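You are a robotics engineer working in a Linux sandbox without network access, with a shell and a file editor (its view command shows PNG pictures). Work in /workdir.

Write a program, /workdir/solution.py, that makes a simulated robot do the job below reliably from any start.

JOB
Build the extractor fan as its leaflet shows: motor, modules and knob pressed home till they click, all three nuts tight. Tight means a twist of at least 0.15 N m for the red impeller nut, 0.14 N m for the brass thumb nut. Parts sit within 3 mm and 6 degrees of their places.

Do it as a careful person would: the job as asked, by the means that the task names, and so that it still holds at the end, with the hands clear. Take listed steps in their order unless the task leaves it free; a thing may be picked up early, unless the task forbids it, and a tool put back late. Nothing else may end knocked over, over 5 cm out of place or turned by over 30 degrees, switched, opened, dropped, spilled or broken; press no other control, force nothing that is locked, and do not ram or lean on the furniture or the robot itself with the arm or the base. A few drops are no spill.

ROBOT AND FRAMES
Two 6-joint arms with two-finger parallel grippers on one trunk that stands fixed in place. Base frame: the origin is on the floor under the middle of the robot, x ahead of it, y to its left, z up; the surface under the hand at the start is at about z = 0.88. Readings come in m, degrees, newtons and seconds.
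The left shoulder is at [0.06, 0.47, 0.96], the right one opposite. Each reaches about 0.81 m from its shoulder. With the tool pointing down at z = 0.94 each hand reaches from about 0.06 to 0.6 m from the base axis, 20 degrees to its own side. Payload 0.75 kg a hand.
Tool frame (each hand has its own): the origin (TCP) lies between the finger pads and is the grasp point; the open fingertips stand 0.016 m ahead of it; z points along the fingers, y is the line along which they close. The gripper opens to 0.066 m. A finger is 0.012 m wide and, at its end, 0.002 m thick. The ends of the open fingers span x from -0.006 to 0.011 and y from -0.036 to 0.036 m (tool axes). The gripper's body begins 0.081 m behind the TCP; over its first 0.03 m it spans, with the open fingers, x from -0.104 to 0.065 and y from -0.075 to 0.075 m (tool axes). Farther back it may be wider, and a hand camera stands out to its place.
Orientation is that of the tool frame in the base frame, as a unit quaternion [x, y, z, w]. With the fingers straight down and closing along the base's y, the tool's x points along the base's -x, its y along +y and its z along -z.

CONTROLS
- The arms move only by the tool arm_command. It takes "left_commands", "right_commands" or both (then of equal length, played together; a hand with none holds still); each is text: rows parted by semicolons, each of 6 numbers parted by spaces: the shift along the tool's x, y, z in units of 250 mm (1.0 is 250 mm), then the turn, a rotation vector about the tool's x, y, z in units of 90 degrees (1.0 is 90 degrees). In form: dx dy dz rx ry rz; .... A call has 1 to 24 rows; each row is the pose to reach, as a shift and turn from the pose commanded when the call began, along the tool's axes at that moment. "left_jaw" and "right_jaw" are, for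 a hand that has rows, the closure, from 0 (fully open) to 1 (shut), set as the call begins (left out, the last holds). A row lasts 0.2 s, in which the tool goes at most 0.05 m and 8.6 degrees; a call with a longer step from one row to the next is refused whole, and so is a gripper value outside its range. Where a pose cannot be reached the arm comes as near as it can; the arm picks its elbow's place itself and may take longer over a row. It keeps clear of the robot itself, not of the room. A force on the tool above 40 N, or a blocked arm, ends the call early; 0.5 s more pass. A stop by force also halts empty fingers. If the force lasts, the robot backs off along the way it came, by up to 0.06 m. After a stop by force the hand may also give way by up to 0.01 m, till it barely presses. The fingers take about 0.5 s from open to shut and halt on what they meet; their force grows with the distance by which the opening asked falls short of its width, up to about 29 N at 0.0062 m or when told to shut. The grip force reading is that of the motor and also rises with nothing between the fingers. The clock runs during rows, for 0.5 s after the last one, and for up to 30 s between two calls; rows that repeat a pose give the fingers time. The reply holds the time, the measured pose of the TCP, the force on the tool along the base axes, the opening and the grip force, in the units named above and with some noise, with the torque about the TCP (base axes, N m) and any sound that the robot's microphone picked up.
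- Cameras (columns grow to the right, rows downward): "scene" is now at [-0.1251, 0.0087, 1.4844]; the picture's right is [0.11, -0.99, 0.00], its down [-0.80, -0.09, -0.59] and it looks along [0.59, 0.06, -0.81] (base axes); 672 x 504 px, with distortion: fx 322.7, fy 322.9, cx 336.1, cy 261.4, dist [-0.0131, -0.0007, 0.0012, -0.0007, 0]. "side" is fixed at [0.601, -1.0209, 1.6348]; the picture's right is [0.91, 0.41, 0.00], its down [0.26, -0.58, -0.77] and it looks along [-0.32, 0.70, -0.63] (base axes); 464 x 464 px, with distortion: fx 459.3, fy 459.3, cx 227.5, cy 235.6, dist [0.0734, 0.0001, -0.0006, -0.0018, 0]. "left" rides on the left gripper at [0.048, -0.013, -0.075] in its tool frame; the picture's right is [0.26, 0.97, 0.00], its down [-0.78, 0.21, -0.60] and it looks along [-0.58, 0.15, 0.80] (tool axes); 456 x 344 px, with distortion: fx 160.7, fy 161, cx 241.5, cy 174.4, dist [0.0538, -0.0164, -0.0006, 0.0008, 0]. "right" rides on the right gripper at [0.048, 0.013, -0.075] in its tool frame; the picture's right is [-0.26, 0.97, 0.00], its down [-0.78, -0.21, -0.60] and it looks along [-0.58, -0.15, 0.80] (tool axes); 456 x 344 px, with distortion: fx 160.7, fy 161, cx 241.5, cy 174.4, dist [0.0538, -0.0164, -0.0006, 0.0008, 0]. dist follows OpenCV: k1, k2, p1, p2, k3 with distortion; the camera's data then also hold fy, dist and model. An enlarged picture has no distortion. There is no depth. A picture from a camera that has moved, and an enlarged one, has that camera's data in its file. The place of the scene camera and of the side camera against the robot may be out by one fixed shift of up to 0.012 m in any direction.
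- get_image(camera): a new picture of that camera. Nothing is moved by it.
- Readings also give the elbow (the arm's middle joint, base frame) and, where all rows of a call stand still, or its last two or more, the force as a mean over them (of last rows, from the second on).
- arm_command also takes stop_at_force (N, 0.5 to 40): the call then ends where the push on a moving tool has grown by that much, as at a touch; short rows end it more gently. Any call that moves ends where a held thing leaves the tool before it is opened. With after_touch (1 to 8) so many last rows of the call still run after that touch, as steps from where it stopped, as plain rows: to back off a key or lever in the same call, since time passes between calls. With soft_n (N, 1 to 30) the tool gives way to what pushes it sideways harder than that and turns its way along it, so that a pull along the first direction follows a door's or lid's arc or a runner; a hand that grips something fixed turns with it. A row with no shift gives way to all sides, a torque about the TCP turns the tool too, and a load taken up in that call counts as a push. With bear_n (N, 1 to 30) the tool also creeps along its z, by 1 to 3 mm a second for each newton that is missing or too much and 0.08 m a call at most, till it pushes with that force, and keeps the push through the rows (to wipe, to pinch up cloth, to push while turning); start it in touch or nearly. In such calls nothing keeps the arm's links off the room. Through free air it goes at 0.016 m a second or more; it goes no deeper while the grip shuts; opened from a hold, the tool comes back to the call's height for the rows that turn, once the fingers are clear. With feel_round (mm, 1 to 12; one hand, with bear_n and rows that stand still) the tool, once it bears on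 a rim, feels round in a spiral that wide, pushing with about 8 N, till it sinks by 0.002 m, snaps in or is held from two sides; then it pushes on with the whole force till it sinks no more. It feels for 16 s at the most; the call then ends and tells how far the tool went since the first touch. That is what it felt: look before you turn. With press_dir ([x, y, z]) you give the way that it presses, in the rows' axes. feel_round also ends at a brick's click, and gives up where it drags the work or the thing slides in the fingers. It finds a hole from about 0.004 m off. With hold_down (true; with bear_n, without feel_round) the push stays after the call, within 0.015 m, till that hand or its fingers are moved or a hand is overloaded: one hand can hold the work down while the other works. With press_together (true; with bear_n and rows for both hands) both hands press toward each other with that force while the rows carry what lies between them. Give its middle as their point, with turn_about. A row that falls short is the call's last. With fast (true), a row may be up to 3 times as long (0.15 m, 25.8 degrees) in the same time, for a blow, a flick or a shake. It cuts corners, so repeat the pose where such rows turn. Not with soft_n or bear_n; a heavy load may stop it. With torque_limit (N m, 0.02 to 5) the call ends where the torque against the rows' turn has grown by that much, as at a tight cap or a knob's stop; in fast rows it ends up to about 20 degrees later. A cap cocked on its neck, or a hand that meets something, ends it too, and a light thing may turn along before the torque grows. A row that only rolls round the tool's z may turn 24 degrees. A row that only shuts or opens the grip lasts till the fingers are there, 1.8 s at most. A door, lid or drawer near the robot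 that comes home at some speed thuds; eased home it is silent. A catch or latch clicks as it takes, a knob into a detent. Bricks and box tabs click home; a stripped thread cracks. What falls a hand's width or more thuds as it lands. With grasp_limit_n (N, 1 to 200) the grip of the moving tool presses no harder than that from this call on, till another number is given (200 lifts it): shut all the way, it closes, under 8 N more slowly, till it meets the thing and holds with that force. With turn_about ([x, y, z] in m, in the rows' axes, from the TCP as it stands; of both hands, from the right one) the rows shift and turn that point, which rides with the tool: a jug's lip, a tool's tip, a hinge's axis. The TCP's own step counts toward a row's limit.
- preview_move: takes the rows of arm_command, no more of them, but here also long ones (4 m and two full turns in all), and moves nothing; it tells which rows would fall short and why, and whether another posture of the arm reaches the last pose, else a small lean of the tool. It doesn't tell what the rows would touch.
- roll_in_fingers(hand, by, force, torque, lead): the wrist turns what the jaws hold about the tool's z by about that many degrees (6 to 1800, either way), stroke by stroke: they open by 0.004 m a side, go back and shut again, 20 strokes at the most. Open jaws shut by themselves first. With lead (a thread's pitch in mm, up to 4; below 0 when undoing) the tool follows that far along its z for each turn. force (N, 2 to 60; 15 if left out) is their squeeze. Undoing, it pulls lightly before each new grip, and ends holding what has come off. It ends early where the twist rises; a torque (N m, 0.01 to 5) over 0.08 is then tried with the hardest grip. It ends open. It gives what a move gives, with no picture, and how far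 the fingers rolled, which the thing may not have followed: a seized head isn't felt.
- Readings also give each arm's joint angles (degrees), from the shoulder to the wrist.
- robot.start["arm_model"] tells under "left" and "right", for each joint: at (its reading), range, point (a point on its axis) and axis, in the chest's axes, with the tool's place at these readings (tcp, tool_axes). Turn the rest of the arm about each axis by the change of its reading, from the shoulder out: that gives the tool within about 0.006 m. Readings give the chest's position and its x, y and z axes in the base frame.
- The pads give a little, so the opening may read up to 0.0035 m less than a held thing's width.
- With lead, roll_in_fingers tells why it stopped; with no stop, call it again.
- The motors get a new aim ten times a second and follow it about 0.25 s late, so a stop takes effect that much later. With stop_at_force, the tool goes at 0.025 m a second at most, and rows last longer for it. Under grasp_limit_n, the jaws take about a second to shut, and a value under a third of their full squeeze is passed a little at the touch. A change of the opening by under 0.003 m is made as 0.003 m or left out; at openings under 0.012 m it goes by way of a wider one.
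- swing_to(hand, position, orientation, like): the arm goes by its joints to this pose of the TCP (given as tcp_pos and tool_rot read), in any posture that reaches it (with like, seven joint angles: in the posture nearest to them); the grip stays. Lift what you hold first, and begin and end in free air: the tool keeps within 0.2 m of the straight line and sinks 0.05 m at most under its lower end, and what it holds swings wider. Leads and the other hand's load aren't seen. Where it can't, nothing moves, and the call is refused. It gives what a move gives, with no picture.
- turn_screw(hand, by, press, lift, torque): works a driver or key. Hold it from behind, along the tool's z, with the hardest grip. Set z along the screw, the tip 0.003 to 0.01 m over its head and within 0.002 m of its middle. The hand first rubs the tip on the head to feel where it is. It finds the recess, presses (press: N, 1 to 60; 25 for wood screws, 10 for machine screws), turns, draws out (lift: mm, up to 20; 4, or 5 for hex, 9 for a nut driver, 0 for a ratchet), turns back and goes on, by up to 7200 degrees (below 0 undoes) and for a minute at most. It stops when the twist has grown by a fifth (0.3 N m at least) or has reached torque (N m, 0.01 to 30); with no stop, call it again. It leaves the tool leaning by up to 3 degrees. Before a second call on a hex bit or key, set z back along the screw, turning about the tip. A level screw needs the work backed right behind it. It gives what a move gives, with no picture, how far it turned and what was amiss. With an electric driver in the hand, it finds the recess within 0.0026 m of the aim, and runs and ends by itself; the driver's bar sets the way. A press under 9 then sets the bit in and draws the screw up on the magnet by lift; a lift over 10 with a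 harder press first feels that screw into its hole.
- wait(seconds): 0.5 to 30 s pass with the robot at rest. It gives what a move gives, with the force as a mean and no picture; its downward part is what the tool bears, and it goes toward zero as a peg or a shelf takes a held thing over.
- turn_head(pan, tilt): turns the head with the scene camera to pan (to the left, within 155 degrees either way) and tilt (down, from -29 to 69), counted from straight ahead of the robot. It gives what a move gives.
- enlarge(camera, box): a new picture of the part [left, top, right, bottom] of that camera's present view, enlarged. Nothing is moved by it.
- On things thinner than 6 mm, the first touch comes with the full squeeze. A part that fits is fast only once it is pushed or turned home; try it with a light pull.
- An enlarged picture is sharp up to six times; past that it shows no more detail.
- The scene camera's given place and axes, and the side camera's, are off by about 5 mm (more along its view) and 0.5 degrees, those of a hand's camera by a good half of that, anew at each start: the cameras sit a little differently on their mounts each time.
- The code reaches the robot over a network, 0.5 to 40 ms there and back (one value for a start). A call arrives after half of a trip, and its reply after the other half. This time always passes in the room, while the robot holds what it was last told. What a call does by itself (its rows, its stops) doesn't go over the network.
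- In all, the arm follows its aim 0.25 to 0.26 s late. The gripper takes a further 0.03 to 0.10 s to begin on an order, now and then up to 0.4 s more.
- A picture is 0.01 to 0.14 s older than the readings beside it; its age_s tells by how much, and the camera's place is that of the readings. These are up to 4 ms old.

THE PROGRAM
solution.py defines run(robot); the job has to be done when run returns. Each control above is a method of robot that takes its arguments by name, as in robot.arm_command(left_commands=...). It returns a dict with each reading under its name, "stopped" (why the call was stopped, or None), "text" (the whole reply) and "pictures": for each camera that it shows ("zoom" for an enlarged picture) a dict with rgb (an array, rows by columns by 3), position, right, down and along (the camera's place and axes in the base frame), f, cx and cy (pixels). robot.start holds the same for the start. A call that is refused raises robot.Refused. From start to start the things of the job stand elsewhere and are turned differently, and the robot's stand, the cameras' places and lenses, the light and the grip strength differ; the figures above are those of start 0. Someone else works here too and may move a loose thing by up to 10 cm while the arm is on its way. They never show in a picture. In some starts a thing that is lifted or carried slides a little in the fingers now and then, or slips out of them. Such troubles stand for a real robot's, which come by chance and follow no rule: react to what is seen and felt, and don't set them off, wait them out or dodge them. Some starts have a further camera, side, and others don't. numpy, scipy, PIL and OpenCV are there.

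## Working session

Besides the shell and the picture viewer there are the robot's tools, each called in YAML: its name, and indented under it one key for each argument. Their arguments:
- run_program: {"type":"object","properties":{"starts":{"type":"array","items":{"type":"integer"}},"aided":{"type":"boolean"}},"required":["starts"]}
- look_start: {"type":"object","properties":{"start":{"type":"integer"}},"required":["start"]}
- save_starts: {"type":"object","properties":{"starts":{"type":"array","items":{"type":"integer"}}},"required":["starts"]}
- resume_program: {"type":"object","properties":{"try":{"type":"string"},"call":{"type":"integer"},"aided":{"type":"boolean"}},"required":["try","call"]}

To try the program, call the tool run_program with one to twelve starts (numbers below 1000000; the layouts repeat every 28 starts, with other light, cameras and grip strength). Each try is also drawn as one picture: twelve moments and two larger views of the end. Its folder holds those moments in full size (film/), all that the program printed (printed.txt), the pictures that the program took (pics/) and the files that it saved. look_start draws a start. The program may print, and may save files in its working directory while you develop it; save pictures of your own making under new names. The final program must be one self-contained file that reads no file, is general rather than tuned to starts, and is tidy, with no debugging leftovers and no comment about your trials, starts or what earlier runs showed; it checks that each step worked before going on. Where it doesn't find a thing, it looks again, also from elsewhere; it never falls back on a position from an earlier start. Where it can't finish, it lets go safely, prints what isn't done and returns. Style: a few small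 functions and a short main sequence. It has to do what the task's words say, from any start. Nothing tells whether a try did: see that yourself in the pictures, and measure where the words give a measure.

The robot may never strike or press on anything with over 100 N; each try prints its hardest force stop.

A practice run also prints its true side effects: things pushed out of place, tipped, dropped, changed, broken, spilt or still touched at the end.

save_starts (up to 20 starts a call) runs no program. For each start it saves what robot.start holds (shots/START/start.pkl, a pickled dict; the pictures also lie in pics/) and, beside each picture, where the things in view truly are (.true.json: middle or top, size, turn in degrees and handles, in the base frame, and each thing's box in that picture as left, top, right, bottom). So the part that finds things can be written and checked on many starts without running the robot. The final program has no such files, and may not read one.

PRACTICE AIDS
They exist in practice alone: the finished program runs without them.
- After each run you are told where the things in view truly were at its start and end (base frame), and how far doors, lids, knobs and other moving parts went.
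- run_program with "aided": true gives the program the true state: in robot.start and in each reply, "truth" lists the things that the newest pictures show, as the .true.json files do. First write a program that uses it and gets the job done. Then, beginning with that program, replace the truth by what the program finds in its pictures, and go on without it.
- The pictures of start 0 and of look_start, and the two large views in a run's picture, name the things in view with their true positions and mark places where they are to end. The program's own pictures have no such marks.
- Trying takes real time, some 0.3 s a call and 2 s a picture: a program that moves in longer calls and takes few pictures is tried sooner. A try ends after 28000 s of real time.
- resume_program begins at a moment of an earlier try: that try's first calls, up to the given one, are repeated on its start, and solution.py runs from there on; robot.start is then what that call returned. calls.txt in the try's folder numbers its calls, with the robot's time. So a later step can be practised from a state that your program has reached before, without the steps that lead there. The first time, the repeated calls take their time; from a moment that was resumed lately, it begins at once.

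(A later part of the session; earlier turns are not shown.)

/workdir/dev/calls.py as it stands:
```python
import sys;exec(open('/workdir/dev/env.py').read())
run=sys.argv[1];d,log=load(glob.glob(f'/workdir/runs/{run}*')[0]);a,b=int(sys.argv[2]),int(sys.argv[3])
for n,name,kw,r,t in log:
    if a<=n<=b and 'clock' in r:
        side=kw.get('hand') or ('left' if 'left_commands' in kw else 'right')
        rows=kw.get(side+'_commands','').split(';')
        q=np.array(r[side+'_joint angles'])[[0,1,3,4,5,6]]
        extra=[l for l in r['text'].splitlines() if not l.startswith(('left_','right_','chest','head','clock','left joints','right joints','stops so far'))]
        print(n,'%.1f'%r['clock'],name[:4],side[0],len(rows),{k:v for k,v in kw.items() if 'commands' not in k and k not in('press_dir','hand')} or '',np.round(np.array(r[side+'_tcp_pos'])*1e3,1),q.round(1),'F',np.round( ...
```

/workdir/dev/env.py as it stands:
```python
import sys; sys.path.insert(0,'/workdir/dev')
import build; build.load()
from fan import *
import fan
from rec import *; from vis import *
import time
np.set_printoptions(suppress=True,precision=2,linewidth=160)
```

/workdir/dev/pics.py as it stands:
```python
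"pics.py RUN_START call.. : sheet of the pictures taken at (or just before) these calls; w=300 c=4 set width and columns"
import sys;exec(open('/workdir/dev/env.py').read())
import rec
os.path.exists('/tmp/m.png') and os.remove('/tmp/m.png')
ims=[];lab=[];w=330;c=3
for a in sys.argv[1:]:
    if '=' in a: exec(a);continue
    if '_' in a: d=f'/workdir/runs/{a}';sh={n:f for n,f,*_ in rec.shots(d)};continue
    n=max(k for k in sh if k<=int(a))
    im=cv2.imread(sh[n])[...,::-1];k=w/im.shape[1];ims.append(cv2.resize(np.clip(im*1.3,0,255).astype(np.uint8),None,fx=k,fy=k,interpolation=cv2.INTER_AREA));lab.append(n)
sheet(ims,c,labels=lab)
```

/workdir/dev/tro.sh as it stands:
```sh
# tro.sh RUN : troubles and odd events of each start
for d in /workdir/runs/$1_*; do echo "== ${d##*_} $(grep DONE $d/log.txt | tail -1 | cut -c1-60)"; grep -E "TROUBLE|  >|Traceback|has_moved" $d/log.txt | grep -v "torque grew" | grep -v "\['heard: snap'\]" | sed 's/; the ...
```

run_program:
  starts: [71,73,76,77,78,81,86,88]

```text
start 71: the program ran to its end; ended at 1443 s after 1064 calls; force stops 0; side effects: none; picture: runs/051_start71/film.png
truly, at the start (base frame, m): fan housing middle [0.432, 0.02, 0.934], turned -90.0 degrees; grey duct ring middle [0.493, -0.169, 0.913], turned 89.0 degrees; black impeller middle [0.484, -0.284, 0.903], turned -90.0 degrees; fan cover middle [0.432, 0.29, 0.922], turned -90.0 degrees; fan motor middle [0.37, -0.125, 0.92], turned -90.0 degrees; red impeller nut middle [0.329, -0.196, 0.897], turned 92.0 degrees; blue timer module middle [0.487, 0.155, 0.931], turned -90.0 degrees; green humidity module middle [0.533, -0.057, 0.898], turned 30.0 degrees; yellow capacitor middle [0.338, -0.007, 0.899], turned -176.0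 degrees; brass thumb nut middle [0.334, -0.261, 0.895], turned 89.0 degrees; brass thumb nut middle [0.445, -0.357, 0.895], turned -150.0 degrees; blue timer knob middle [0.396, -0.379, 0.889], turned -179.0 degrees; fan parts board middle [0.432, 0.01, 0.884], turned -90.0 degrees; tooth mug middle [0.594, 0.165, 0.928], turned 0.0 degrees; toothbrush middle [0.571, -0.035, 0.888], turned -92.0 degrees; dental retainer middle [0.589, -0.2, 0.885], turned 0.0 degrees
truly, at the end (base frame, m): fan housing middle [0.406, -0.104, 0.934], turned -91.0 degrees; grey duct ring middle [0.406, -0.078, 0.917], turned 165.0 degrees; black impeller middle [0.405, -0.077, 0.931], turned -6.0 degrees; fan cover middle [0.405, -0.105, 0.948], turned -91.0 degrees; fan motor middle [0.406, -0.077, 0.924], turned 19.0 degrees; red impeller nut middle [0.406, -0.077, 0.953], turned 103.0 degrees; blue timer module middle [0.403, -0.164, 0.935], turned 89.0 degrees; green humidity module middle [0.445, -0.152, 0.915], turned -91.0 degrees; yellow capacitor middle [0.362, -0.162, 0.914], turned 17.0 degrees; brass thumb nut middle [0.357, -0.028, 0.974], turned 44.0 degrees; brass thumb nut middle [0.454, -0.18, 0.974], turned 126.0 degrees; blue timer knob middle [0.402, -0.165, 0.976], turned -48.0 degrees; fan leaflet middle [0.417, -0.632, 1.013], turned -91.0 degrees
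truly, parts that move: ultraviolet steriliser start button slides from 0 (shut) to 3 (open) mm: -0 at the start, -0 to -0 on the way, -0 at the end; ultrasonic cleaner start button slides from 0 (shut) to 3 (open) mm: -0 at the start, -0 to -0 on the way, -0 at the end; sensor soap dispenser power button slides from 0 (shut) to 3 (open) mm: -0 at the start, -0 to -0 on the way, -0 at the end; counter top left drawer slides from 0 (shut) to 391 (open) mm: 0 at the start, 0 to 0 on the way, 0 at the end; washing machine start button slides from 0 (shut) to 3 (open) mm: -0 at the start, -0 to -0 on the way, -0 at the end
The fan is built.

start 73: the program ran to its end; ended at 570 s after 436 calls; force stops 0; side effects: none; picture: runs/051_start73/film.png
truly, at the start (base frame, m): fan housing middle [0.482, 0.07, 0.934], turned -90.0 degrees; grey duct ring middle [0.527, -0.105, 0.913], turned -90.0 degrees; black impeller middle [0.534, -0.234, 0.903], turned -90.0 degrees; fan cover middle [0.541, 0.389, 0.922], turned -98.0 degrees; fan motor middle [0.425, -0.091, 0.911], turned 0.0 degrees; red impeller nut middle [0.45, -0.194, 0.897], turned -77.0 degrees; blue timer module middle [0.537, 0.205, 0.931], turned -90.0 degrees; green humidity module middle [0.381, -0.002, 0.898], turned 87.0 degrees; yellow capacitor middle [0.383, 0.269, 0.899], turned 55.0 degrees; brass thumb nut middle [0.385, -0.31, 0.895], turned 86.0 degrees; brass thumb nut middle [0.433, -0.3, 0.895], turned -77.0 degrees; blue timer knob middle [0.456, -0.252, 0.896], turned -70.0 degrees; fan parts board middle [0.482, 0.06, 0.884], turned -90.0 degrees; tooth mug middle [0.644, 0.215, 0.928], turned 0.0 degrees; toothbrush middle [0.621, 0.015, 0.888], turned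 -92.0 degrees; dental retainer middle [0.639, -0.15, 0.885], turned 0.0 degrees
truly, at the end (base frame, m): fan housing middle [0.461, -0.104, 0.934], turned -14.0 degrees; grey duct ring middle [0.435, -0.097, 0.917], turned -13.0 degrees; black impeller middle [0.435, -0.096, 0.931], turned -70.0 degrees; fan cover middle [0.541, 0.39, 0.922], turned -98.0 degrees; fan motor middle [0.435, -0.097, 0.924], turned -112.0 degrees; red impeller nut middle [0.435, -0.097, 0.953], turned -50.0 degrees; blue timer module middle [0.537, 0.205, 0.931], turned -90.0 degrees; green humidity module middle [0.546, -0.297, 0.898], turned -61.0 degrees; yellow capacitor middle [0.383, 0.269, 0.899], turned 58.0 degrees; brass thumb nut middle [0.385, -0.31, 0.895], turned 86.0 degrees; brass thumb nut middle [0.433, -0.3, 0.895], turned -77.0 degrees; blue timer knob middle [0.456, -0.252, 0.896], turned -70.0 degrees; fan leaflet middle [0.471, -0.553, 1.013], turned -90.0 degrees
truly, parts that move: ultraviolet steriliser start button slides from 0 (shut) to 3 (open) mm: -0 at the start, -0 to -0 on the way, -0 at the end; counter top left drawer slides from 0 (shut) to 391 (open) mm: 0 at the start, 0 to 0 on the way, 0 at the end; ultrasonic cleaner start button slides from 0 (shut) to 3 (open) mm: -0 at the start, -0 to -0 on the way, -0 at the end
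there is no way to bring the humidity module home
Not done: humidity module, capacitor, timer module, cover, brass nut, brass nut, knob

start 76: the program ran to its end; ended at 395 s after 321 calls; force stops 0; side effects: none; picture: runs/051_start76/film.png
truly, at the start (base frame, m): fan housing middle [0.482, 0.02, 0.934], turned -90.0 degrees; grey duct ring middle [0.527, -0.155, 0.913], turned -90.0 degrees; black impeller middle [0.506, -0.324, 0.903], turned 161.0 degrees; fan cover middle [0.5, 0.325, 0.922], turned -156.0 degrees; fan motor middle [0.42, -0.125, 0.92], turned -90.0 degrees; red impeller nut middle [0.737, -0.195, 0.888], turned 29.0 degrees; blue timer module middle [0.537, 0.155, 0.931], turned -90.0 degrees; green humidity module middle [0.356, -0.018, 0.892], turned -90.0 degrees; yellow capacitor middle [0.392, 0.088, 0.899], turned 2.0 degrees; brass thumb nut middle [0.361, -0.413, 0.886], turned -176.0 degrees; brass thumb nut middle [0.361, -0.159, 0.886], turned 108.0 degrees; fan leaflet middle [0.484, -0.605, 1.013], turned -90.0 degrees; fan parts board middle [0.482, 0.01, 0.884], turned -90.0 degrees; tooth mug middle [0.644, 0.165, 0.928], turned 0.0 degrees; silver bangle middle [0.644, -0.49, 0.884], turned 0.0 degrees; toothbrush middle [0.621, -0.035, 0.888], turned -92.0 degrees
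truly, at the end (base frame, m): fan housing middle [0.476, -0.136, 0.934], turned -89.0 degrees; grey duct ring middle [0.475, -0.109, 0.917], turned -39.0 degrees; black impeller middle [0.475, -0.109, 0.931], turned -55.0 degrees; fan cover middle [0.5, 0.325, 0.922], turned -156.0 degrees; fan motor middle [0.475, -0.109, 0.924], turned -43.0 degrees; red impeller nut middle [0.737, -0.195, 0.888], turned 29.0 degrees; blue timer module middle [0.537, 0.155, 0.931], turned -90.0 degrees; green humidity module middle [0.356, -0.018, 0.892], turned -90.0 degrees; yellow capacitor middle [0.394, 0.088, 0.899], turned 4.0 degrees; brass thumb nut middle [0.361, -0.413, 0.886], turned -176.0 degrees; brass thumb nut middle [0.361, -0.159, 0.886], turned 108.0 degrees; blue timer knob middle [0.609, -0.165, 0.887], turned -99.0 degrees; fan leaflet middle [0.484, -0.605, 1.013], turned -90.0 degrees
truly, parts that move: ultraviolet steriliser start button slides from 0 (shut) to 3 (open) mm: -0 at the start, -0 to -0 on the way, -0 at the end; counter top left drawer slides from 0 (shut) to 391 (open) mm: 0 at the start, 0 to 0 on the way, 0 at the end; ultrasonic cleaner start button slides from 0 (shut) to 3 (open) mm: -0 at the start, -0 to -0 on the way, -0 at the end; ultrasonic cleaner lid turns from 0 (shut) to 98 (open) degrees: -0 at the start, -0 to -0 on the way, -0 at the end
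the red nut is not to be seen
Not done: red nut, humidity module, capacitor, timer module, cover, brass nut, brass nut, knob

start 77: the program ran to its end; ended at 1315 s after 954 calls; force stops 0; side effects: none; picture: runs/051_start77/film.png
truly, at the start (base frame, m): fan housing middle [0.432, 0.02, 0.934], turned -90.0 degrees; grey duct ring middle [0.477, -0.155, 0.913], turned -90.0 degrees; black impeller middle [0.484, -0.284, 0.903], turned -90.0 degrees; fan cover middle [0.408, 0.289, 0.922], turned 92.0 degrees; fan motor middle [0.352, -0.106, 0.911], turned 139.0 degrees; red impeller nut middle [0.56, -0.177, 0.888], turned 148.0 degrees; blue timer module middle [0.487, 0.155, 0.931], turned -90.0 degrees; green humidity module middle [0.323, -0.046, 0.898], turned 43.0 degrees; yellow capacitor middle [0.53, 0.288, 0.899], turned 20.0 degrees; brass thumb nut middle [0.521, -0.357, 0.895], turned 12.0 degrees; brass thumb nut middle [0.365, -0.357, 0.895], turned 51.0 degrees; blue timer knob middle [0.454, -0.366, 0.896], turned -89.0 degrees; fan parts board middle [0.432, 0.01, 0.884], turned -90.0 degrees; tooth mug middle [0.594, 0.165, 0.928], turned 0.0 degrees; toothbrush middle [0.571, -0.035, 0.888], turned -92.0 degrees; dental retainer middle [0.589, -0.2, 0.885], turned 0.0 degrees
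truly, at the end (base frame, m): fan housing middle [0.433, -0.155, 0.934], turned -92.0 degrees; grey duct ring middle [0.434, -0.128, 0.917], turned -17.0 degrees; black impeller middle [0.433, -0.128, 0.931], turned -3.0 degrees; fan cover middle [0.433, -0.156, 0.948], turned -92.0 degrees; fan motor middle [0.434, -0.128, 0.924], turned -105.0 degrees; red impeller nut middle [0.434, -0.128, 0.953], turned -22.0 degrees; blue timer module middle [0.43, -0.216, 0.936], turned -92.0 degrees; green humidity module middle [0.472, -0.204, 0.915], turned -92.0 degrees; yellow capacitor middle [0.387, -0.212, 0.915], turned 109.0 degrees; brass thumb nut middle [0.386, -0.079, 0.974], turned 77.0 degrees; brass thumb nut middle [0.48, -0.232, 0.974], turned -168.0 degrees; blue timer knob middle [0.43, -0.216, 0.977], turned 0.0 degrees; fan leaflet middle [0.434, -0.605, 1.013], turned -90.0 degrees
truly, parts that move: ultraviolet steriliser start button slides from 0 (shut) to 3 (open) mm: -0 at the start, -0 to -0 on the way, -0 at the end; counter top left drawer slides from 0 (shut) to 391 (open) mm: 0 at the start, 0 to 0 on the way, 0 at the end; ultrasonic cleaner start button slides from 0 (shut) to 3 (open) mm: -0 at the start, -0 to -0 on the way, -0 at the end; sensor soap dispenser power button slides from 0 (shut) to 3 (open) mm: -0 at the start, -0 to -0 on the way, -0 at the end; electric toothbrush button slides from 0 (shut) to 3 (open) mm: -0 at the start, -0 to -0 on the way, -0 at the end; washing machine start button slides from 0 (shut) to 3 (open) mm: -0 at the start, -0 to -0 on the way, -0 at the end; ultrasonic cleaner lid turns from 0 (shut) to 98 (open) degrees: -0 at the start, -0 to -0 on the way, -0 at the end
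The fan is built.

start 78: the program ran to its end; ended at 1313 s after 964 calls; force stops 0; side effects: none; picture: runs/051_start78/film.png
truly, at the start (base frame, m): fan housing middle [0.386, -0.122, 0.934], turned -11.0 degrees; grey duct ring middle [0.427, -0.305, 0.913], turned -90.0 degrees; black impeller middle [0.408, -0.454, 0.903], turned -58.0 degrees; fan cover middle [0.428, 0.202, 0.922], turned 92.0 degrees; fan motor middle [0.366, 0.014, 0.911], turned 124.0 degrees; red impeller nut middle [0.263, -0.483, 0.893], turned 15.0 degrees; blue timer module middle [0.437, 0.005, 0.931], turned -90.0 degrees; green humidity module middle [0.424, 0.083, 0.898], turned -6.0 degrees; yellow capacitor middle [0.521, -0.045, 0.89], turned 67.0 degrees; brass thumb nut middle [0.628, -0.339, 0.886], turned -159.0 degrees; blue timer knob middle [0.321, -0.388, 0.896], turned -133.0 degrees; fan parts board middle [0.382, -0.14, 0.884], turned -90.0 degrees; toothbrush middle [0.521, -0.185, 0.888], turned -92.0 degrees; tooth mug middle [0.544, 0.015, 0.928], turned 0.0 degrees; toothbrush middle [0.554, -0.175, 0.888], turned -88.0 degrees; dental retainer middle [0.539, -0.35, 0.885], turned 0.0 degrees
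truly, at the end (base frame, m): fan housing middle [0.363, -0.203, 0.934], turned -11.0 degrees; grey duct ring middle [0.335, -0.198, 0.917], turned -54.0 degrees; black impeller middle [0.335, -0.197, 0.931], turned -37.0 degrees; fan cover middle [0.362, -0.203, 0.948], turned -10.0 degrees; fan motor middle [0.336, -0.198, 0.924], turned -103.0 degrees; red impeller nut middle [0.336, -0.198, 0.953], turned 43.0 degrees; blue timer module middle [0.421, -0.216, 0.935], turned 169.0 degrees; green humidity module middle [0.417, -0.172, 0.915], turned -11.0 degrees; yellow capacitor middle [0.412, -0.256, 0.914], turned -101.0 degrees; brass thumb nut middle [0.28, -0.238, 0.974], turned -118.0 degrees; brass thumb nut middle [0.446, -0.168, 0.974], turned -38.0 degrees; blue timer knob middle [0.421, -0.216, 0.977], turned -113.0 degrees; fan parts board middle [0.382, -0.14, 0.884], turned -90.0 degrees
truly, parts that move: ultraviolet steriliser start button slides from 0 (shut) to 3 (open) mm: -0 at the start, -0 to -0 on the way, -0 at the end; counter top left drawer slides from 0 (shut) to 391 (open) mm: 0 at the start, 0 to 0 on the way, 0 at the end; ultrasonic cleaner start button slides from 0 (shut) to 3 (open) mm: -0 at the start, -0 to -0 on the way, -0 at the end; sensor soap dispenser power button slides from 0 (shut) to 3 (open) mm: -0 at the start, -0 to -0 on the way, -0 at the end; washing machine start button slides from 0 (shut) to 3 (open) mm: -0 at the start, -0 to -0 on the way, -0 at the end; ultrasonic cleaner lid turns from 0 (shut) to 98 (open) degrees: -0 at the start, -0 to -0 on the way, -0 at the end
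The fan is built.

start 81: the program ran to its end; ended at 1436 s after 1101 calls; force stops 2, the hardest at 46 N; side effects: none; picture: runs/051_start81/film.png
truly, at the start (base frame, m): fan housing middle [0.332, -0.08, 0.934], turned -90.0 degrees; grey duct ring middle [0.377, -0.255, 0.913], turned -90.0 degrees; black impeller middle [0.374, -0.386, 0.903], turned -11.0 degrees; fan cover middle [0.372, 0.28, 0.922], turned -104.0 degrees; fan motor middle [0.281, -0.241, 0.911], turned -10.0 degrees; red impeller nut middle [0.295, -0.399, 0.897], turned 138.0 degrees; blue timer module middle [0.387, 0.055, 0.931], turned -90.0 degrees; green humidity module middle [0.217, -0.201, 0.897], turned 92.0 degrees; yellow capacitor middle [0.425, -0.15, 0.899], turned -66.0 degrees; brass thumb nut middle [0.543, -0.291, 0.886], turned -154.0 degrees; brass thumb nut middle [0.307, -0.464, 0.895], turned 149.0 degrees; blue timer knob middle [0.228, -0.497, 0.89], turned -162.0 degrees; fan parts board middle [0.332, -0.09, 0.884], turned -90.0 degrees; tooth mug middle [0.494, 0.065, 0.928], turned 0.0 degrees; toothbrush middle [0.471, -0.135, 0.888], turned -92.0 degrees; toothbrush middle [0.504, -0.125, 0.888], turned -88.0 degrees
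truly, at the end (base frame, m): fan housing middle [0.317, -0.115, 0.934], turned -91.0 degrees; grey duct ring middle [0.318, -0.087, 0.917], turned -31.0 degrees; black impeller middle [0.317, -0.087, 0.931], turned 12.0 degrees; fan cover middle [0.317, -0.114, 0.948], turned -91.0 degrees; fan motor middle [0.318, -0.087, 0.924], turned -81.0 degrees; red impeller nut middle [0.318, -0.087, 0.953], turned 158.0 degrees; blue timer module middle [0.314, -0.175, 0.935], turned 89.0 degrees; green humidity module middle [0.357, -0.162, 0.915], turned -91.0 degrees; yellow capacitor middle [0.273, -0.172, 0.914], turned -31.0 degrees; brass thumb nut middle [0.269, -0.039, 0.974], turned -1.0 degrees; brass thumb nut middle [0.366, -0.19, 0.974], turned -166.0 degrees; blue timer knob middle [0.313, -0.175, 0.977], turned 152.0 degrees; fan leaflet middle [0.334, -0.705, 1.013], turned -90.0 degrees; spectacles middle [0.479, -0.445, 0.901], turned -90.0 degrees; face cloth middle [0.454, 0.468, 0.853], its own corners [[0.365, 0.355, 0.853], [0.561, 0.377, 0.854], [0.54, 0.574, 0.853], [0.344, 0.552, 0.853]], 100% lying open; dental retainer middle [0.489, -0.3, 0.885], turned 0.0 degrees
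truly, parts that move: washing machine start button slides from 0 (shut) to 3 (open) mm: -0 at the start, -0 to -0 on the way, -0 at the end; ultraviolet steriliser start button slides from 0 (shut) to 3 (open) mm: -0 at the start, -0 to -0 on the way, -0 at the end; ultrasonic cleaner start button slides from 0 (shut) to 3 (open) mm: -0 at the start, -0 to -0 on the way, -0 at the end; electric toothbrush button slides from 0 (shut) to 3 (open) mm: -0 at the start, -0 to -0 on the way, -0 at the end; sensor soap dispenser power button slides from 0 (shut) to 3 (open) mm: -0 at the start, -0 to -0 on the way, -0 at the end; ultrasonic cleaner lid turns from 0 (shut) to 98 (open) degrees: -0 at the start, -0 to -0 on the way, -0 at the end
The fan is built.

start 86: the program ran to its end; ended at 1329 s after 1022 calls; force stops 0; side effects: none; picture: runs/051_start86/film.png
truly, at the start (base frame, m): fan housing middle [0.421, 0.045, 0.934], turned -13.0 degrees; grey duct ring middle [0.477, -0.155, 0.913], turned -90.0 degrees; black impeller middle [0.451, -0.276, 0.903], turned 85.0 degrees; fan cover middle [0.483, 0.349, 0.921], turned 12.0 degrees; fan motor middle [0.352, -0.101, 0.911], turned -1.0 degrees; red impeller nut middle [0.362, -0.219, 0.897], turned 86.0 degrees; blue timer module middle [0.487, 0.155, 0.931], turned -90.0 degrees; green humidity module middle [0.518, -0.07, 0.898], turned -38.0 degrees; yellow capacitor middle [0.336, 0.318, 0.899], turned 84.0 degrees; brass thumb nut middle [0.33, -0.336, 0.895], turned -83.0 degrees; brass thumb nut middle [0.562, -0.21, 0.89], turned -158.0 degrees; blue timer knob middle [0.369, -0.284, 0.896], turned -3.0 degrees; fan parts board middle [0.432, 0.01, 0.884], turned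 -90.0 degrees; tooth mug middle [0.594, 0.165, 0.928], turned 0.0 degrees; toothbrush middle [0.571, -0.035, 0.888], turned -92.0 degrees; toothbrush middle [0.604, -0.025, 0.888], turned -88.0 degrees
truly, at the end (base frame, m): fan housing middle [0.41, -0.13, 0.934], turned -71.0 degrees; grey duct ring middle [0.402, -0.104, 0.917], turned -85.0 degrees; black impeller middle [0.402, -0.105, 0.931], turned 106.0 degrees; fan cover middle [0.41, -0.13, 0.948], turned -71.0 degrees; fan motor middle [0.402, -0.104, 0.924], turned -149.0 degrees; red impeller nut middle [0.402, -0.104, 0.953], turned -155.0 degrees; blue timer module middle [0.427, -0.187, 0.935], turned -72.0 degrees; yellow capacitor middle [0.388, -0.198, 0.914], turned 154.0 degrees; brass thumb nut middle [0.482, -0.185, 0.974], turned -69.0 degrees; brass thumb nut middle [0.339, -0.075, 0.974], turned -6.0 degrees; blue timer knob middle [0.427, -0.188, 0.977], turned -30.0 degrees; fan leaflet middle [0.422, -0.61, 1.013], turned -91.0 degrees
truly, parts that move: ultraviolet steriliser start button slides from 0 (shut) to 3 (open) mm: -0 at the start, -0 to -0 on the way, -0 at the end; counter top left drawer slides from 0 (shut) to 391 (open) mm: 0 at the start, 0 to 0 on the way, 0 at the end; ultrasonic cleaner start button slides from 0 (shut) to 3 (open) mm: -0 at the start, -0 to -0 on the way, -0 at the end; sensor soap dispenser power button slides from 0 (shut) to 3 (open) mm: -0 at the start, -0 to -0 on the way, -0 at the end
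The fan is built.

start 88: the program ran to its end; ended at 1281 s after 945 calls; force stops 0; side effects: none; picture: runs/051_start88/film.png
truly, at the start (base frame, m): fan housing middle [0.455, -0.057, 0.934], turned 13.0 degrees; grey duct ring middle [0.527, -0.255, 0.913], turned -90.0 degrees; black impeller middle [0.534, -0.384, 0.903], turned -90.0 degrees; fan cover middle [0.482, 0.19, 0.922], turned -90.0 degrees; fan motor middle [0.42, -0.225, 0.92], turned -90.0 degrees; red impeller nut middle [0.411, -0.454, 0.897], turned -27.0 degrees; blue timer module middle [0.537, 0.055, 0.931], turned -90.0 degrees; green humidity module middle [0.579, 0.109, 0.898], turned 53.0 degrees; yellow capacitor middle [0.584, 0.201, 0.899], turned 141.0 degrees; brass thumb nut middle [0.361, -0.391, 0.886], turned -23.0 degrees; brass thumb nut middle [0.365, -0.176, 0.892], turned 76.0 degrees; blue timer knob middle [0.498, -0.452, 0.896], turned 151.0 degrees; fan parts board middle [0.482, -0.09, 0.884], turned -90.0 degrees; washing machine programme dial middle [0.434, 0.605, 0.762], turned to -0.0 degrees (shut 0.0, open 240.0); face cloth middle [0.604, 0.468, 0.853], its own corners [[0.515, 0.355, 0.853], [0.711, 0.377, 0.854], [0.69, 0.574, 0.853], [0.494, 0.552, 0.853]], 100% lying open; toothbrush middle [0.621, -0.135, 0.888], turned -92.0 degrees
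truly, at the end (base frame, m): fan housing middle [0.448, -0.226, 0.934], turned 95.0 degrees; grey duct ring middle [0.45, -0.253, 0.917], turned 21.0 degrees; black impeller middle [0.449, -0.252, 0.931], turned 11.0 degrees; fan cover middle [0.448, -0.226, 0.948], turned 95.0 degrees; fan motor middle [0.45, -0.253, 0.924], turned -20.0 degrees; red impeller nut middle [0.45, -0.253, 0.953], turned 79.0 degrees; blue timer module middle [0.445, -0.166, 0.935], turned -86.0 degrees; green humidity module middle [0.404, -0.182, 0.915], turned 95.0 degrees; yellow capacitor middle [0.486, -0.164, 0.914], turned 155.0 degrees; brass thumb nut middle [0.504, -0.296, 0.974], turned -47.0 degrees; brass thumb nut middle [0.392, -0.155, 0.974], turned -136.0 degrees; blue timer knob middle [0.445, -0.166, 0.976], turned 6.0 degrees
truly, parts that move: washing machine programme dial turns from 0 (shut) to 240 (open) degrees: -0 at the start, -0 to -0 on the way, -0 at the end; ultraviolet steriliser start button slides from 0 (shut) to 3 (open) mm: -0 at the start, -0 to -0 on the way, -0 at the end; ultrasonic cleaner start button slides from 0 (shut) to 3 (open) mm: -0 at the start, -0 to -0 on the way, -0 at the end; sensor soap dispenser power button slides from 0 (shut) to 3 (open) mm: -0 at the start, -0 to -0 on the way, -0 at the end; washing machine start button slides from 0 (shut) to 3 (open) mm: -0 at the start, -0 to -0 on the way, -0 at the end; counter top left drawer slides from 0 (shut) to 391 (open) mm: 0 at the start, 0 to 0 on the way, 0 at the end
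The fan is built.
```

```bash
cd /workdir; bash dev/tro.sh 051 | cut -c1-120; grep -n -E "plan_move|plan_slide|plan |inspect" runs/051_start73/log.txt | tail -12 | cut -c1-170
```

```text
== start71 #1063 1440 build_on DONE knob real 2248 cpu 164
== start73 #383 496 build_on DONE red nut real 916 cpu 70
#305   > ['heard: pop']
#394 505 TROUBLE mount there is no way to bring the humidity module home 0.43
#407 523 TROUBLE mount there is no way to bring the humidity module home 0.47
#420 540 TROUBLE mount there is no way to bring the humidity module home 0.47
#433 558 TROUBLE mount there is no way to bring the humidity module home 0.63
== start76 #214 237 build_on DONE impeller real 363 cpu 52
#236 270 TROUBLE inspect the red nut is not to be seen 0.15
#262 306 TROUBLE inspect the red nut is not to be seen 0.19
#290 347 TROUBLE inspect the red nut is not to be seen 0.17
#318 386 TROUBLE inspect the red nut is not to be seen 0.30
== start77 #953 1311 build_on DONE knob real 2089 cpu 154
== start78 #963 1310 build_on DONE knob real 2122 cpu 175
#176 186 TROUBLE look_at the impeller is not where it was 0.11
#181 192 has_moved impeller
#301   > ['heard: pop']
#612 803 TROUBLE inspect the brass nut is not to be seen 0.23
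#632 834 TROUBLE inspect the brass nut is not to be seen 0.19
== start81 #1100 1432 build_on DONE knob real 2175 cpu 182
#261   > ['heard: pop']
#273   > ['heard: pop']
#421 512 TROUBLE look_at the capacitor lies the other way round 0.58
#817 1037 TROUBLE inspect the brass nut is not to be seen 0.26
#996 1286 TROUBLE mount there is no way to bring the knob home 0.60
#1007   > ['right hand out of reach, approached as far as the arm can: row 8 (row 8: joint 6 at its end (1 is at the sho
#1008   > ['right hand out of reach, approached as far as the arm can: row 1 (row 1: joint 6 at its end (1 is at the sho
#1009   > ['right hand out of reach, approached as far as the arm can: row 2 (row 2: joint 6 at its end (1 is at the sho
#1010 1313 TROUBLE take_hold the hand can't get to the knob that way 0.61
#1026   > ['stopped in row 3 (right hand): the force on the tool passed its limit at 42 N (the readings are from after t
#1028   > ['stopped in row 4 (right hand): the force on the tool passed its limit at 46 N (the readings are from after t
== start86 #1021 1326 build_on DONE knob real 2220 cpu 122
#353   > ['heard: pop']
== start88 #944 1276 build_on DONE knob real 2084 cpu 150
#225 247 TROUBLE look_at the red nut is not where it was 0.18
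#230 252 has_moved red nut
#395 485 TROUBLE look_at the humidity module lies the other way round 0.52
128:#205 236 plan impeller: left lean -34 h 22 q [-58.  41.  60.  -1.  45.   3.] stop False
150:#234 276 inspect impeller [451  77 932] up [-0.    0.01  1.  ] v0.0 m1 [0.39 0.39]
155:#246 286 inspect red nut [ 456 -186  896] up [ 0.01 -0.    1.  ] v1.5 m0 [0.65 0.65]
156:#246 286 plan_slide red nut: right lean -24 [ 123.2 -102.1    0. ] mm [ 0.  0. 40.] deg
157:#246 286 plan_move humidity module: right lean 90 to [ 571.6 -280.1  898. ] up [-0.9 -0.5  0. ]
166:#264 316 plan_slide red nut: right lean -24 [ 123.2 -102.1    0. ] mm [ 0.  0. 40.] deg
174:#276 336 plan red nut: right lean 0 h 9 q [ 35.  30.  76.   0.  74. -40.] stop False
175:#276 336 plan red nut: right lean 0 h 9 q [ 35.  30.  76.   0.  74. -40.] stop False
215:#394 505 inspect humidity module [ 552 -289  898] up [-0.87 -0.5   0.  ] v6.1 m0 [0.58 0.59]
221:#407 523 inspect humidity module [ 551 -289  898] up [-0.87 -0.5   0.  ] v7.5 m0 [0.58 0.58]
227:#420 540 inspect humidity module [ 551 -289  898] up [-0.87 -0.5   0.  ] v9.0 m0 [0.57 0.57]
233:#433 558 inspect humidity module [ 551 -289  899] up [-0.87 -0.5   0.  ] v10.4 m0 [0.58 0.58]
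```

```bash
cd /workdir && grep -E "red nut|look_from" runs/051_start76/log.txt | cut -c1-110 | awk '/rec red/{printf "%s ", $4; next}{print}' | head -40
```

```text
0.68 #43 33 locate True red nut [ 741 -188  887] up [ 0.01 -0.    1.  ] v0.6
#51 56 look_from_above right at [ 560 -161  901] q [ 31.  30.  55.   0.  81. -60.]
#77 68 look_from_above right at [ 530 -152  910] q [ 21.  12.  90.  29.  55. -55.]
#102 100 look_from_above right at [480  49 914] q [  51.   30.   58.   -0.   62. -150.]
#117 111 look_from_above right at [ 424 -123  906] q [43. 12. 84.  0. 68. 29.]
#171 177 look_from_above right at [ 509 -319  898] q [ 31.  14.  83. -18.  77.  15.]
#212 237 look_from_above right at [ 475 -110  926] q [ 41.  22.  65.   0.  78. 150.]
#225 249 look_from_above right at [ 740 -188  888] q [22. 27. 73.  0. 34.  0.]
0.47 #226 249 inspect red nut [ 734 -190  887] up [0.04 0.01 1.  ] v1.1 m0 [0.48 0.47]
#228 254 look_at r red nut 0.61 c0.26 n=136 at [ 738.5 -188.3  884.9] up [-0.    0.01  1.  ]
#235 270 look_from_above right at [ 689 -188  886] q [ 24.  33.  55.  -0.  62. 120.]
0.07 #236 270 TROUBLE inspect the red nut is not to be seen 0.15
PRINT the red nut is not to be seen; trying again
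0.69 #251 278 locate True red nut [ 739 -188  887] up [ 0.02 -0.    1.  ] v0.6
#252 285 look_from_above right at [ 738 -188  888] q [23. 27. 74. -0. 34.  0.]
0.52 #253 285 inspect red nut [ 733 -190  887] up [0.04 0.01 1.  ] v1.1 m0 [0.52 0.52]
#255 290 look_at r red nut 0.63 c0.30 n=136 at [ 738.4 -188.4  884.8] up [-0.    0.01  1.  ]
#261 306 look_from_above right at [ 689 -189  886] q [ 24.  38.  52.   0.  60. 150.]
0.08 #262 306 TROUBLE inspect the red nut is not to be seen 0.19
PRINT the red nut is not to be seen; trying again
0.67 #278 317 locate True red nut [ 738 -188  887] up [ 0.02 -0.    1.  ] v0.6
#279 324 look_from_above right at [ 738 -188  888] q [22. 27. 74.  0. 34. -0.]
0.50 #280 324 inspect red nut [ 733 -190  887] up [0.04 0.01 1.  ] v1.1 m0 [0.5 0.5]
#282 328 look_at r red nut 0.60 c0.29 n=136 at [ 737.8 -188.6  884.7] up [-0.    0.01  1.  ]
#289 347 look_from_above right at [ 689 -189  886] q [ 24.  32.  55.  -0.  62. 150.]
0.08 #290 347 TROUBLE inspect the red nut is not to be seen 0.17
PRINT the red nut is not to be seen; trying again
0.68 #306 356 locate True red nut [ 739 -188  887] up [ 0.02 -0.    1.  ] v0.6
#307 363 look_from_above right at [ 738 -188  888] q [23. 27. 74.  0. 34. -0.]
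0.49 #308 363 inspect red nut [ 733 -190  887] up [0.04 0.01 1.  ] v1.1 m0 [0.52 0.49]
#310 367 look_at r red nut 0.60 c0.31 n=136 at [ 737.9 -188.2  885.3] up [-0.    0.01  1.  ]
#317 386 look_from_above right at [ 689 -188  886] q [ 24.  33.  55.   0.  62. 120.]
0.08 #318 386 TROUBLE inspect the red nut is not to be seen 0.30
PRINT the red nut is not to be seen
PRINT Not done: red nut, humidity module, capacitor, timer module, cover, brass nut, brass nut, knob
```

```bash
cd /workdir && python dev/pics.py w=420 c=3 051_start76 43 226 228 051_start78 612 632 051_start81 817; python dev/calls.py 051_start76 227 235 | cut -c1-220; grep -A3 "^#228\|^#282" runs/051_start76/log.txt | grep settle; sed -n '/^#996/,/^#1045/p' runs/051_start81/log.txt | grep -v housing | cut -c1-150 | head -30; grep -B1 "^#996" runs/051_start81/log.txt | head -3 | cut -c1-150
```

```text
227 253.5 arm_ r 10 {'right_jaw': 1.0} [ 703.2 -223.   924.2] [ 27.1  46.9  56.2 -37.2  37.2  58.7] F [4. 3. 5.] M [-0.09  0.27 -0.18] g0.0 
229 256.0 arm_ r 9  [ 737.4 -218.1  903.8] [ 25.8  58.   38.7 -30.9  41.3  50.3] F [-29. -13.   1.] M [-0.02 -0.19  0.06] g0.0 
230 257.2 arm_ r 3  [ 737.9 -218.8  907. ] [ 25.7  58.1  37.7 -30.1  42.4  49.1] F [-1.  0. -7.] M [ 0.05 -0.26  0.16] g0.0 
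231 258.3 arm_ r 3  [ 738.8 -218.4  905.7] [ 25.7  58.   38.3 -30.8  41.4  50.1] F [32. 17. -3.] M [-0.09  0.33 -0.22] g0.0 
232 260.1 arm_ r 6  [ 739.4 -217.8  903.4] [ 25.7  58.   39.1 -31.7  40.2  51.4] F [ 8.  5. -0.] M [0.06 0.05 0.02] g0.0 
233 264.0 arm_ r 17  [ 691.4 -224.2  897.1] [ 28.   46.3  63.2 -46.   33.2  69.3] F [24. 13. -5.] M [-0.15  0.23 -0.27] g0.0 
234 265.1 arm_ r 3  [ 690.  -224.4  909. ] [ 27.9  45.2  62.6 -43.5  34.7  66.4] F [-0. -0. -8.] M [ 0.11 -0.23  0.18] g0.0 
235 269.8 arm_ r 20 {'right_jaw': 0.0} [ 616.4 -233.5 1024.4] [ 20.9  31.8  55.4   7.1  64.1 121. ] F [27. 12.  7.] M [-0.19  0.29  0.09] g66.0 
   settle [ 0.5  0.1 -2.2] in 3
   settle [ 0.4 -0.4 -2.2] in 3
#996 1286 inspect knob [ 231 -491  889] up [ 0.48  0.01 -0.88] v1.8 m0 [0.57 0.58]
#996 1286 TROUBLE mount there is no way to bring the knob home 0.60
PRINT there is no way to bring the knob home; trying again
#1002 1295 look_from_above right at [ 232 -491  888] q [ 26. -39. 144. -20.  76.   8.]
   rec knob 0.58
#1003 1295 inspect knob [ 231 -493  890] up [ 0.5  -0.23 -0.84] v1.0 m0 [0.51 0.58]
#1003 1295 plan knob: right lean 146 h 6 q [  19.  -21.  147.  -24.   67. -162.] stop [ 333.  -419.7  903. ]
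#1003 1295 plan knob: right lean 146 h 6 q [  19.  -21.  147.  -24.   67. -162.] stop [ 333.  -419.7  903. ]
#1006 1307 look_at r knob 0.61 c0.10 n=97 at [ 231.3 -492.1  891.3] up [ 0.48 -0.01 -0.87]
#1007   > ['right hand out of reach, approached as far as the arm can: row 8 (row 8: joint 6 at its end (1 is at the shoul']
#1008   > ['right hand out of reach, approached as far as the arm can: row 1 (row 1: joint 6 at its end (1 is at the shoul']
#1009   > ['right hand out of reach, approached as far as the arm can: row 2 (row 2: joint 6 at its end (1 is at the shoul']
   settle [ 0.1 10.8  6.9] in 3
#1010 1313 TROUBLE take_hold the hand can't get to the knob that way 0.61
PRINT the hand can't get to the knob that way; trying again
#1016 1323 look_from_above right at [ 232 -492  889] q [ 27. -38. 143. -20.  77.   9.]
   rec knob 0.60
#1017 1323 inspect knob [ 230 -493  890] up [ 0.45 -0.24 -0.86] v1.0 m0 [0.55 0.6 ]
#1017 1323 plan knob: right lean -161 h 6 q [ 19. -31. 153. -25.  59.  19.] stop [ 333.  -419.7  903. ]
#1017 1323 plan knob: right lean -161 h 6 q [ 19. -31. 153. -25.  59.  19.] stop [ 333.  -419.7  903. ]
#1019 1329 look_at r knob 0.62 c0.47 n=81 at [ 234.6 -496.1  885.1] up [ 0.46 -0.26 -0.85]
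   settle [ 1.4 -0.1  1.1] in 1
#1021 1331 look_at r knob 0.62 c0.33 n=81 at [ 234.8 -496.1  886. ] up [ 0.48 -0.25 -0.84]
#1026   > ['stopped in row 3 (right hand): the force on the tool passed its limit at 42 N (the readings are from after the']
#1028   > ['stopped in row 4 (right hand): the force on the tool passed its limit at 46 N (the readings are from after the']
   settle [0.7 1.6 4. ] in 7
#1029 1340 take_hold gap 16.7
#1032 1342 look_in_hand 0.75 n=50 gap 16.7 [ 2.9 -0.8  1.6] mm [ 1.  -2.2  0. ] deg
#1034 1346 look_in_hand 0.65 n=43 gap 16.7 [ 2.9 -0.9  1.7] mm [ 1.1 -2.7 -0. ] deg
#1040 1352 look_at r knob 0.67 c0.50 n=57 at [ 333.4 -418.3  897.1] up [ 0.   -0.01 -1.  ]
   rec knob 0.58
#996 1286 inspect knob [ 231 -491  889] up [ 0.48  0.01 -0.88] v1.8 m0 [0.57 0.58]
#996 1286 TROUBLE mount there is no way to bring the knob home 0.60
```

View /tmp/m.png

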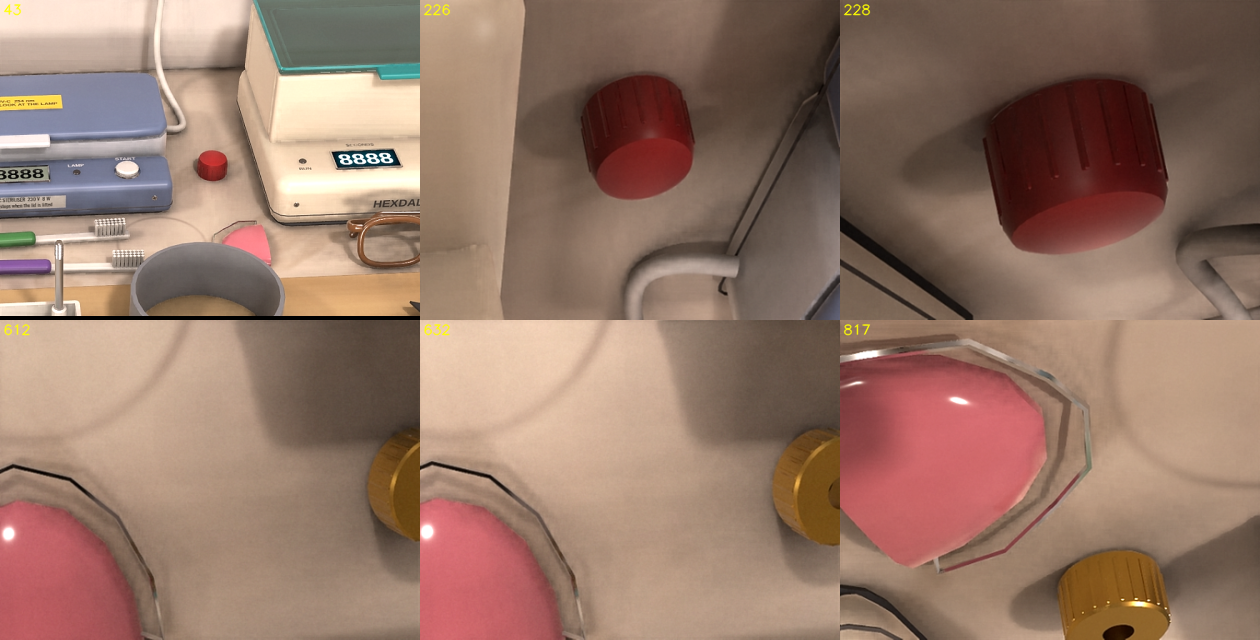

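```bash
cd /workdir && for a in "051_start78 604 610" "051_start78 625 630" "051_start78 644 651" "051_start81 809 815" "051_start81 829 838"; do echo $a; python dev/calls.py $a | cut -c1-150; done; grep -E "look_at r brass|inspect brass" runs/051_start78/log.txt | head -8 | cut -c1-110;  grep -E "look_at r brass|inspect brass" runs/051_start81/log.txt | sed -n 4,12p | cut -c1-110
```

```text
051_start78 604 610
605 788.9 arm_ r 7  [ 624.1 -337.9  912.8] [ 17.   26.2  91.8 -28.2  24.   38.4] F [-15.  -4.   1.] M [-0.19  0.22 -0.13] g0.0 
606 790.0 arm_ r 3  [ 625.4 -338.6  917. ] [ 16.9  26.   91.3 -27.6  24.6  37.5] F [-1. -0. -9.] M [ 0.08 -0.27  0.18] g0.0 
607 791.4 arm_ r 4  [ 626.9 -339.1  917.9] [ 16.9  26.   91.7 -29.6  23.6  39.7] F [14.  4.  0.] M [-0.12  0.33 -0.23] g0.0 
608 793.5 arm_ r 8  [ 628.1 -337.5  911.8] [ 17.   26.7  91.9 -30.6  22.6  40.8] F [-2.  0.  7.] M [ 0.01  0.05 -0.02] g0.0 
609 798.0 arm_ r 20  [ 579.1 -338.9  906.3] [ 18.8  19.8 104.2 -40.1  19.6  51.9] F [17.  5. -4.] M [-0.17  0.26 -0.25] g0.0 
610 799.2 arm_ r 3  [ 577.8 -339.   920. ] [ 18.9  18.3 103.3 -36.2  21.9  48. ] F [ 0. -1. -9.] M [ 0.14 -0.25  0.23] g0.0 
051_start78 625 630
625 821.6 arm_ r 20 {'right_jaw': 1.0} [ 614.  -332.2  940.8] [ 19.7  33.8  66.2 -18.4  64.2  51.8] F [4. 2. 6.] M [-0.02  0.42 -0.12] g0.0 
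627 823.7 arm_ r 7  [ 630.  -339.6  914.5] [ 18.5  38.3  63.5 -18.8  62.6  51.5] F [-21.  -6.   0.] M [ 0.    0.37 -0.16] g0.0 
628 825.2 arm_ r 5  [ 633.  -339.1  911. ] [ 18.5  38.3  64.4 -19.5  60.5  52. ] F [12.  6. 13.] M [-0.06  0.5  -0.15] g0.0 
629 829.9 arm_ r 21  [ 584.9 -339.1  909.1] [ 20.4  29.   81.  -21.7  54.2  57.3] F [21.  8. -1.] M [-0.07  0.36 -0.1 ] g0.0 
630 831.1 arm_ r 3  [ 582.9 -339.2  921.6] [ 20.4  28.1  79.8 -20.8  56.6  56.1] F [ -1.   1. -10.] M [ 0.05 -0.36  0.14] g0.0 
051_start78 644 651
645 850.5 arm_ r 10 {'right_jaw': 1.0} [ 602.9 -333.9  939.8] [ 19.9  25.1  84.1 -24.   44.5  44.7] F [3. 2. 6.] M [-0.1   0.36 -0.17] g0.0 
647 852.6 arm_ r 7  [ 622.3 -338.9  913.7] [ 18.6  30.1  81.1 -24.   42.4  44.2] F [-16.  -6.   1.] M [-0.06  0.37 -0.17] g0.0 
648 853.7 arm_ r 3  [ 622.6 -340.2  918.6] [ 18.5  29.7  80.7 -24.   43.1  43.8] F [ 1.  1. -8.] M [ 0.01 -0.06  0.04] g0.0 
649 855.7 arm_ r 7  [ 625.1 -340.5  917.1] [ 18.3  29.9  80.8 -24.2  42.1  44.2] F [4. 1. 6.] M [-0.1   0.34 -0.17] g0.0 
650 857.0 arm_ r 4  [ 625.2 -340.7  911.8] [ 18.4  30.2  81.7 -25.2  40.8  45. ] F [-5. -2.  6.] M [-0.18  0.1  -0.06] g0.0 
651 861.6 arm_ r 20  [ 576.5 -340.7  909.9] [ 20.4  22.4  95.2 -29.7  36.6  51.9] F [17.  6. -2.] M [-0.26  0.27 -0.19] g0.0 
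051_start81 809 815
809 1023.3 arm_ r 2  [ 549.7 -287.7  922.1] [ 27.4  24.8  85.7 -23.3  54.2  47.6] F [-3. -1. -9.] M [ 0.15 -0.29  0.14] g0.0 
810 1025.1 arm_ r 6  [ 552.6 -288.2  920.4] [ 27.4  25.1  85.7 -23.9  53.4  47.9] F [5. 3. 7.] M [-0.08  0.34 -0.17] g0.0 
811 1026.1 arm_ r 2  [ 549.8 -287.5  920.5] [ 27.6  25.   85.7 -23.7  54.1  47.9] F [ 8.  4. -5.] M [ 0.22 -0.22  0.1 ] g0.0 
812 1027.2 arm_ r 3  [ 551.  -286.9  920.6] [ 27.6  24.9  86.  -23.8  53.3  48.3] F [13.  7.  1.] M [-0.03  0.19 -0.13] g0.0 
813 1029.3 arm_ r 8  [ 551.3 -288.3  912.8] [ 27.4  25.3  87.  -24.3  51.8  48.8] F [ 8.  6. 14.] M [-0.1   0.47 -0.13] g0.0 
814 1033.8 arm_ r 20  [ 502.2 -288.6  910.3] [ 30.5  18.   99.3 -27.1  48.3  55. ] F [16. 10. -1.] M [-0.23  0.28 -0.22] g0.0 
815 1035.0 arm_ r 3  [ 500.5 -288.6  923.5] [ 30.6  16.9  98.1 -26.   50.8  53.4] F [-1. -2. -9.] M [ 0.18 -0.27  0.14] g0.0 
051_start81 829 838
829 1052.4 arm_ r 12 {'right_jaw': 0.18181818181818188} [ 331.4  -55.8 1015. ] [ 61.1  21.7  69.7 -11.   80.6  28.7] F [ -9. -17.  -5.] M [-0.34  0.1 
831 1054.0 arm_ r 5  [ 334.   -50.6 1000.4] [ 61.   22.   72.1 -10.8  76.5  29.5] F [2. 4. 6.] M [-0.35  0.08 -0.08] g53.7 
833 1055.5 arm_ r 4  [336.5 -49.8 985.2] [ 60.7  22.7  73.9 -10.6  74.   29.5] F [2. 6. 7.] M [-0.35  0.08 -0.09] g53.7 
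834 1057.2 arm_ r 5 {'grasp_limit_n': 200, 'right_jaw': 1.0} [336.9 -50.1 985. ] [ 60.6  22.7  74.  -10.6  74.   29.5] F [1. 5. 8.] M [-0.64 -0.08 -0.
835 1059.4 arm_ r 8  [323.  -87.  985.4] [ 59.8  14.5  86.4 -10.7  68.9  28.8] F [10. 21.  3.] M [-0.49  0.18  0.01] g37.0 
836 1060.3 arm_ r 2  [323.1 -87.  985.2] [ 59.8  14.4  86.6 -10.7  68.7  28.8] F [ 9. 18.  5.] M [-0.83  0.05 -0.26] g37.0 
837 1061.4 arm_ r 3 {'right_jaw': 0.31818181818181823} [323.2 -87.1 985.2] [ 59.8  14.4  86.6 -10.7  68.7  28.7] F [ 7. 13.  1.] M [0.2  0.03 0.06] g4
838 1062.9 arm_ r 5  [ 318.5  -94.2 1019.5] [ 59.8  11.9  83.5 -10.4  74.3  28.4] F [ -0.  -1. -10.] M [ 0.24 -0.23  0.04] g45.1 
#602 783 inspect brass nut [ 625 -333  886] up [-0.01  0.    1.  ] v0.0 m0 [0.6 0.6]
#604 787 look_at r brass nut 0.70 c0.64 n=143 at [ 624.1 -333.   885.8] up [-0.  0.  1.]
#624 815 inspect brass nut [ 622 -333  886] up [-0.01 -0.    1.  ] v0.0 m0 [0.65 0.65]
#626 822 look_at r brass nut 0.69 c0.73 n=142 at [ 623.3 -333.5  886.5] up [-0.01  0.01  1.  ]
#644 846 inspect brass nut [ 619 -334  886] up [-0.01  0.    1.  ] v0.0 m0 [0.63 0.64]
#646 850 look_at r brass nut 0.75 c0.77 n=142 at [ 618.9 -334.2  886. ] up [-0.01  0.    1.  ]
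#654 866 inspect brass nut [ 574 -335  887] up [-0.    0.02  1.  ] v0.0 m0 [0.6  0.59]
#667 889 look_at r brass nut 0.70 c0.56 n=145 at [ 574.4 -335.5  886.9] up [0.01 0.02 1.  ]
#635 792 look_at r brass nut 0.71 c0.72 n=145 at [ 353.2 -377.8  897.3] up [-0.01  0.    1.  ]
#637 796 look_at r brass nut 0.74 c0.60 n=144 at [ 353.8 -377.4  898.1] up [-0.02  0.    1.  ]
#639 798 look_at r brass nut 0.79 c0.51 n=142 at [ 353.7 -377.7  897.9] up [-0.02  0.01  1.  ]
#805 1014 inspect brass nut [ 545 -283  888] up [-0.02 -0.    1.  ] v0.0 m0 [0.66 0.53]
#807 1020 look_at r brass nut 0.74 c0.75 n=142 at [ 545.1 -283.5  888.7] up [-0.02  0.    1.  ]
#828 1048 inspect brass nut [ 544 -283  888] up [-0.01 -0.01  1.  ] v0.0 m0 [0.66 0.52]
#842 1071 look_at r brass nut 0.72 c0.63 n=142 at [ 544.1 -284.   889.1] up [-0.   -0.01  1.  ]
#844 1073 look_at r brass nut 0.78 c0.60 n=115 at [ 544.6 -283.9  889.3] up [ 0.   -0.01  1.  ]
#862 1099 look_at r brass nut 0.77 c0.70 n=116 at [ 418.2 -293.3  898.5] up [0. 0. 1.]
```

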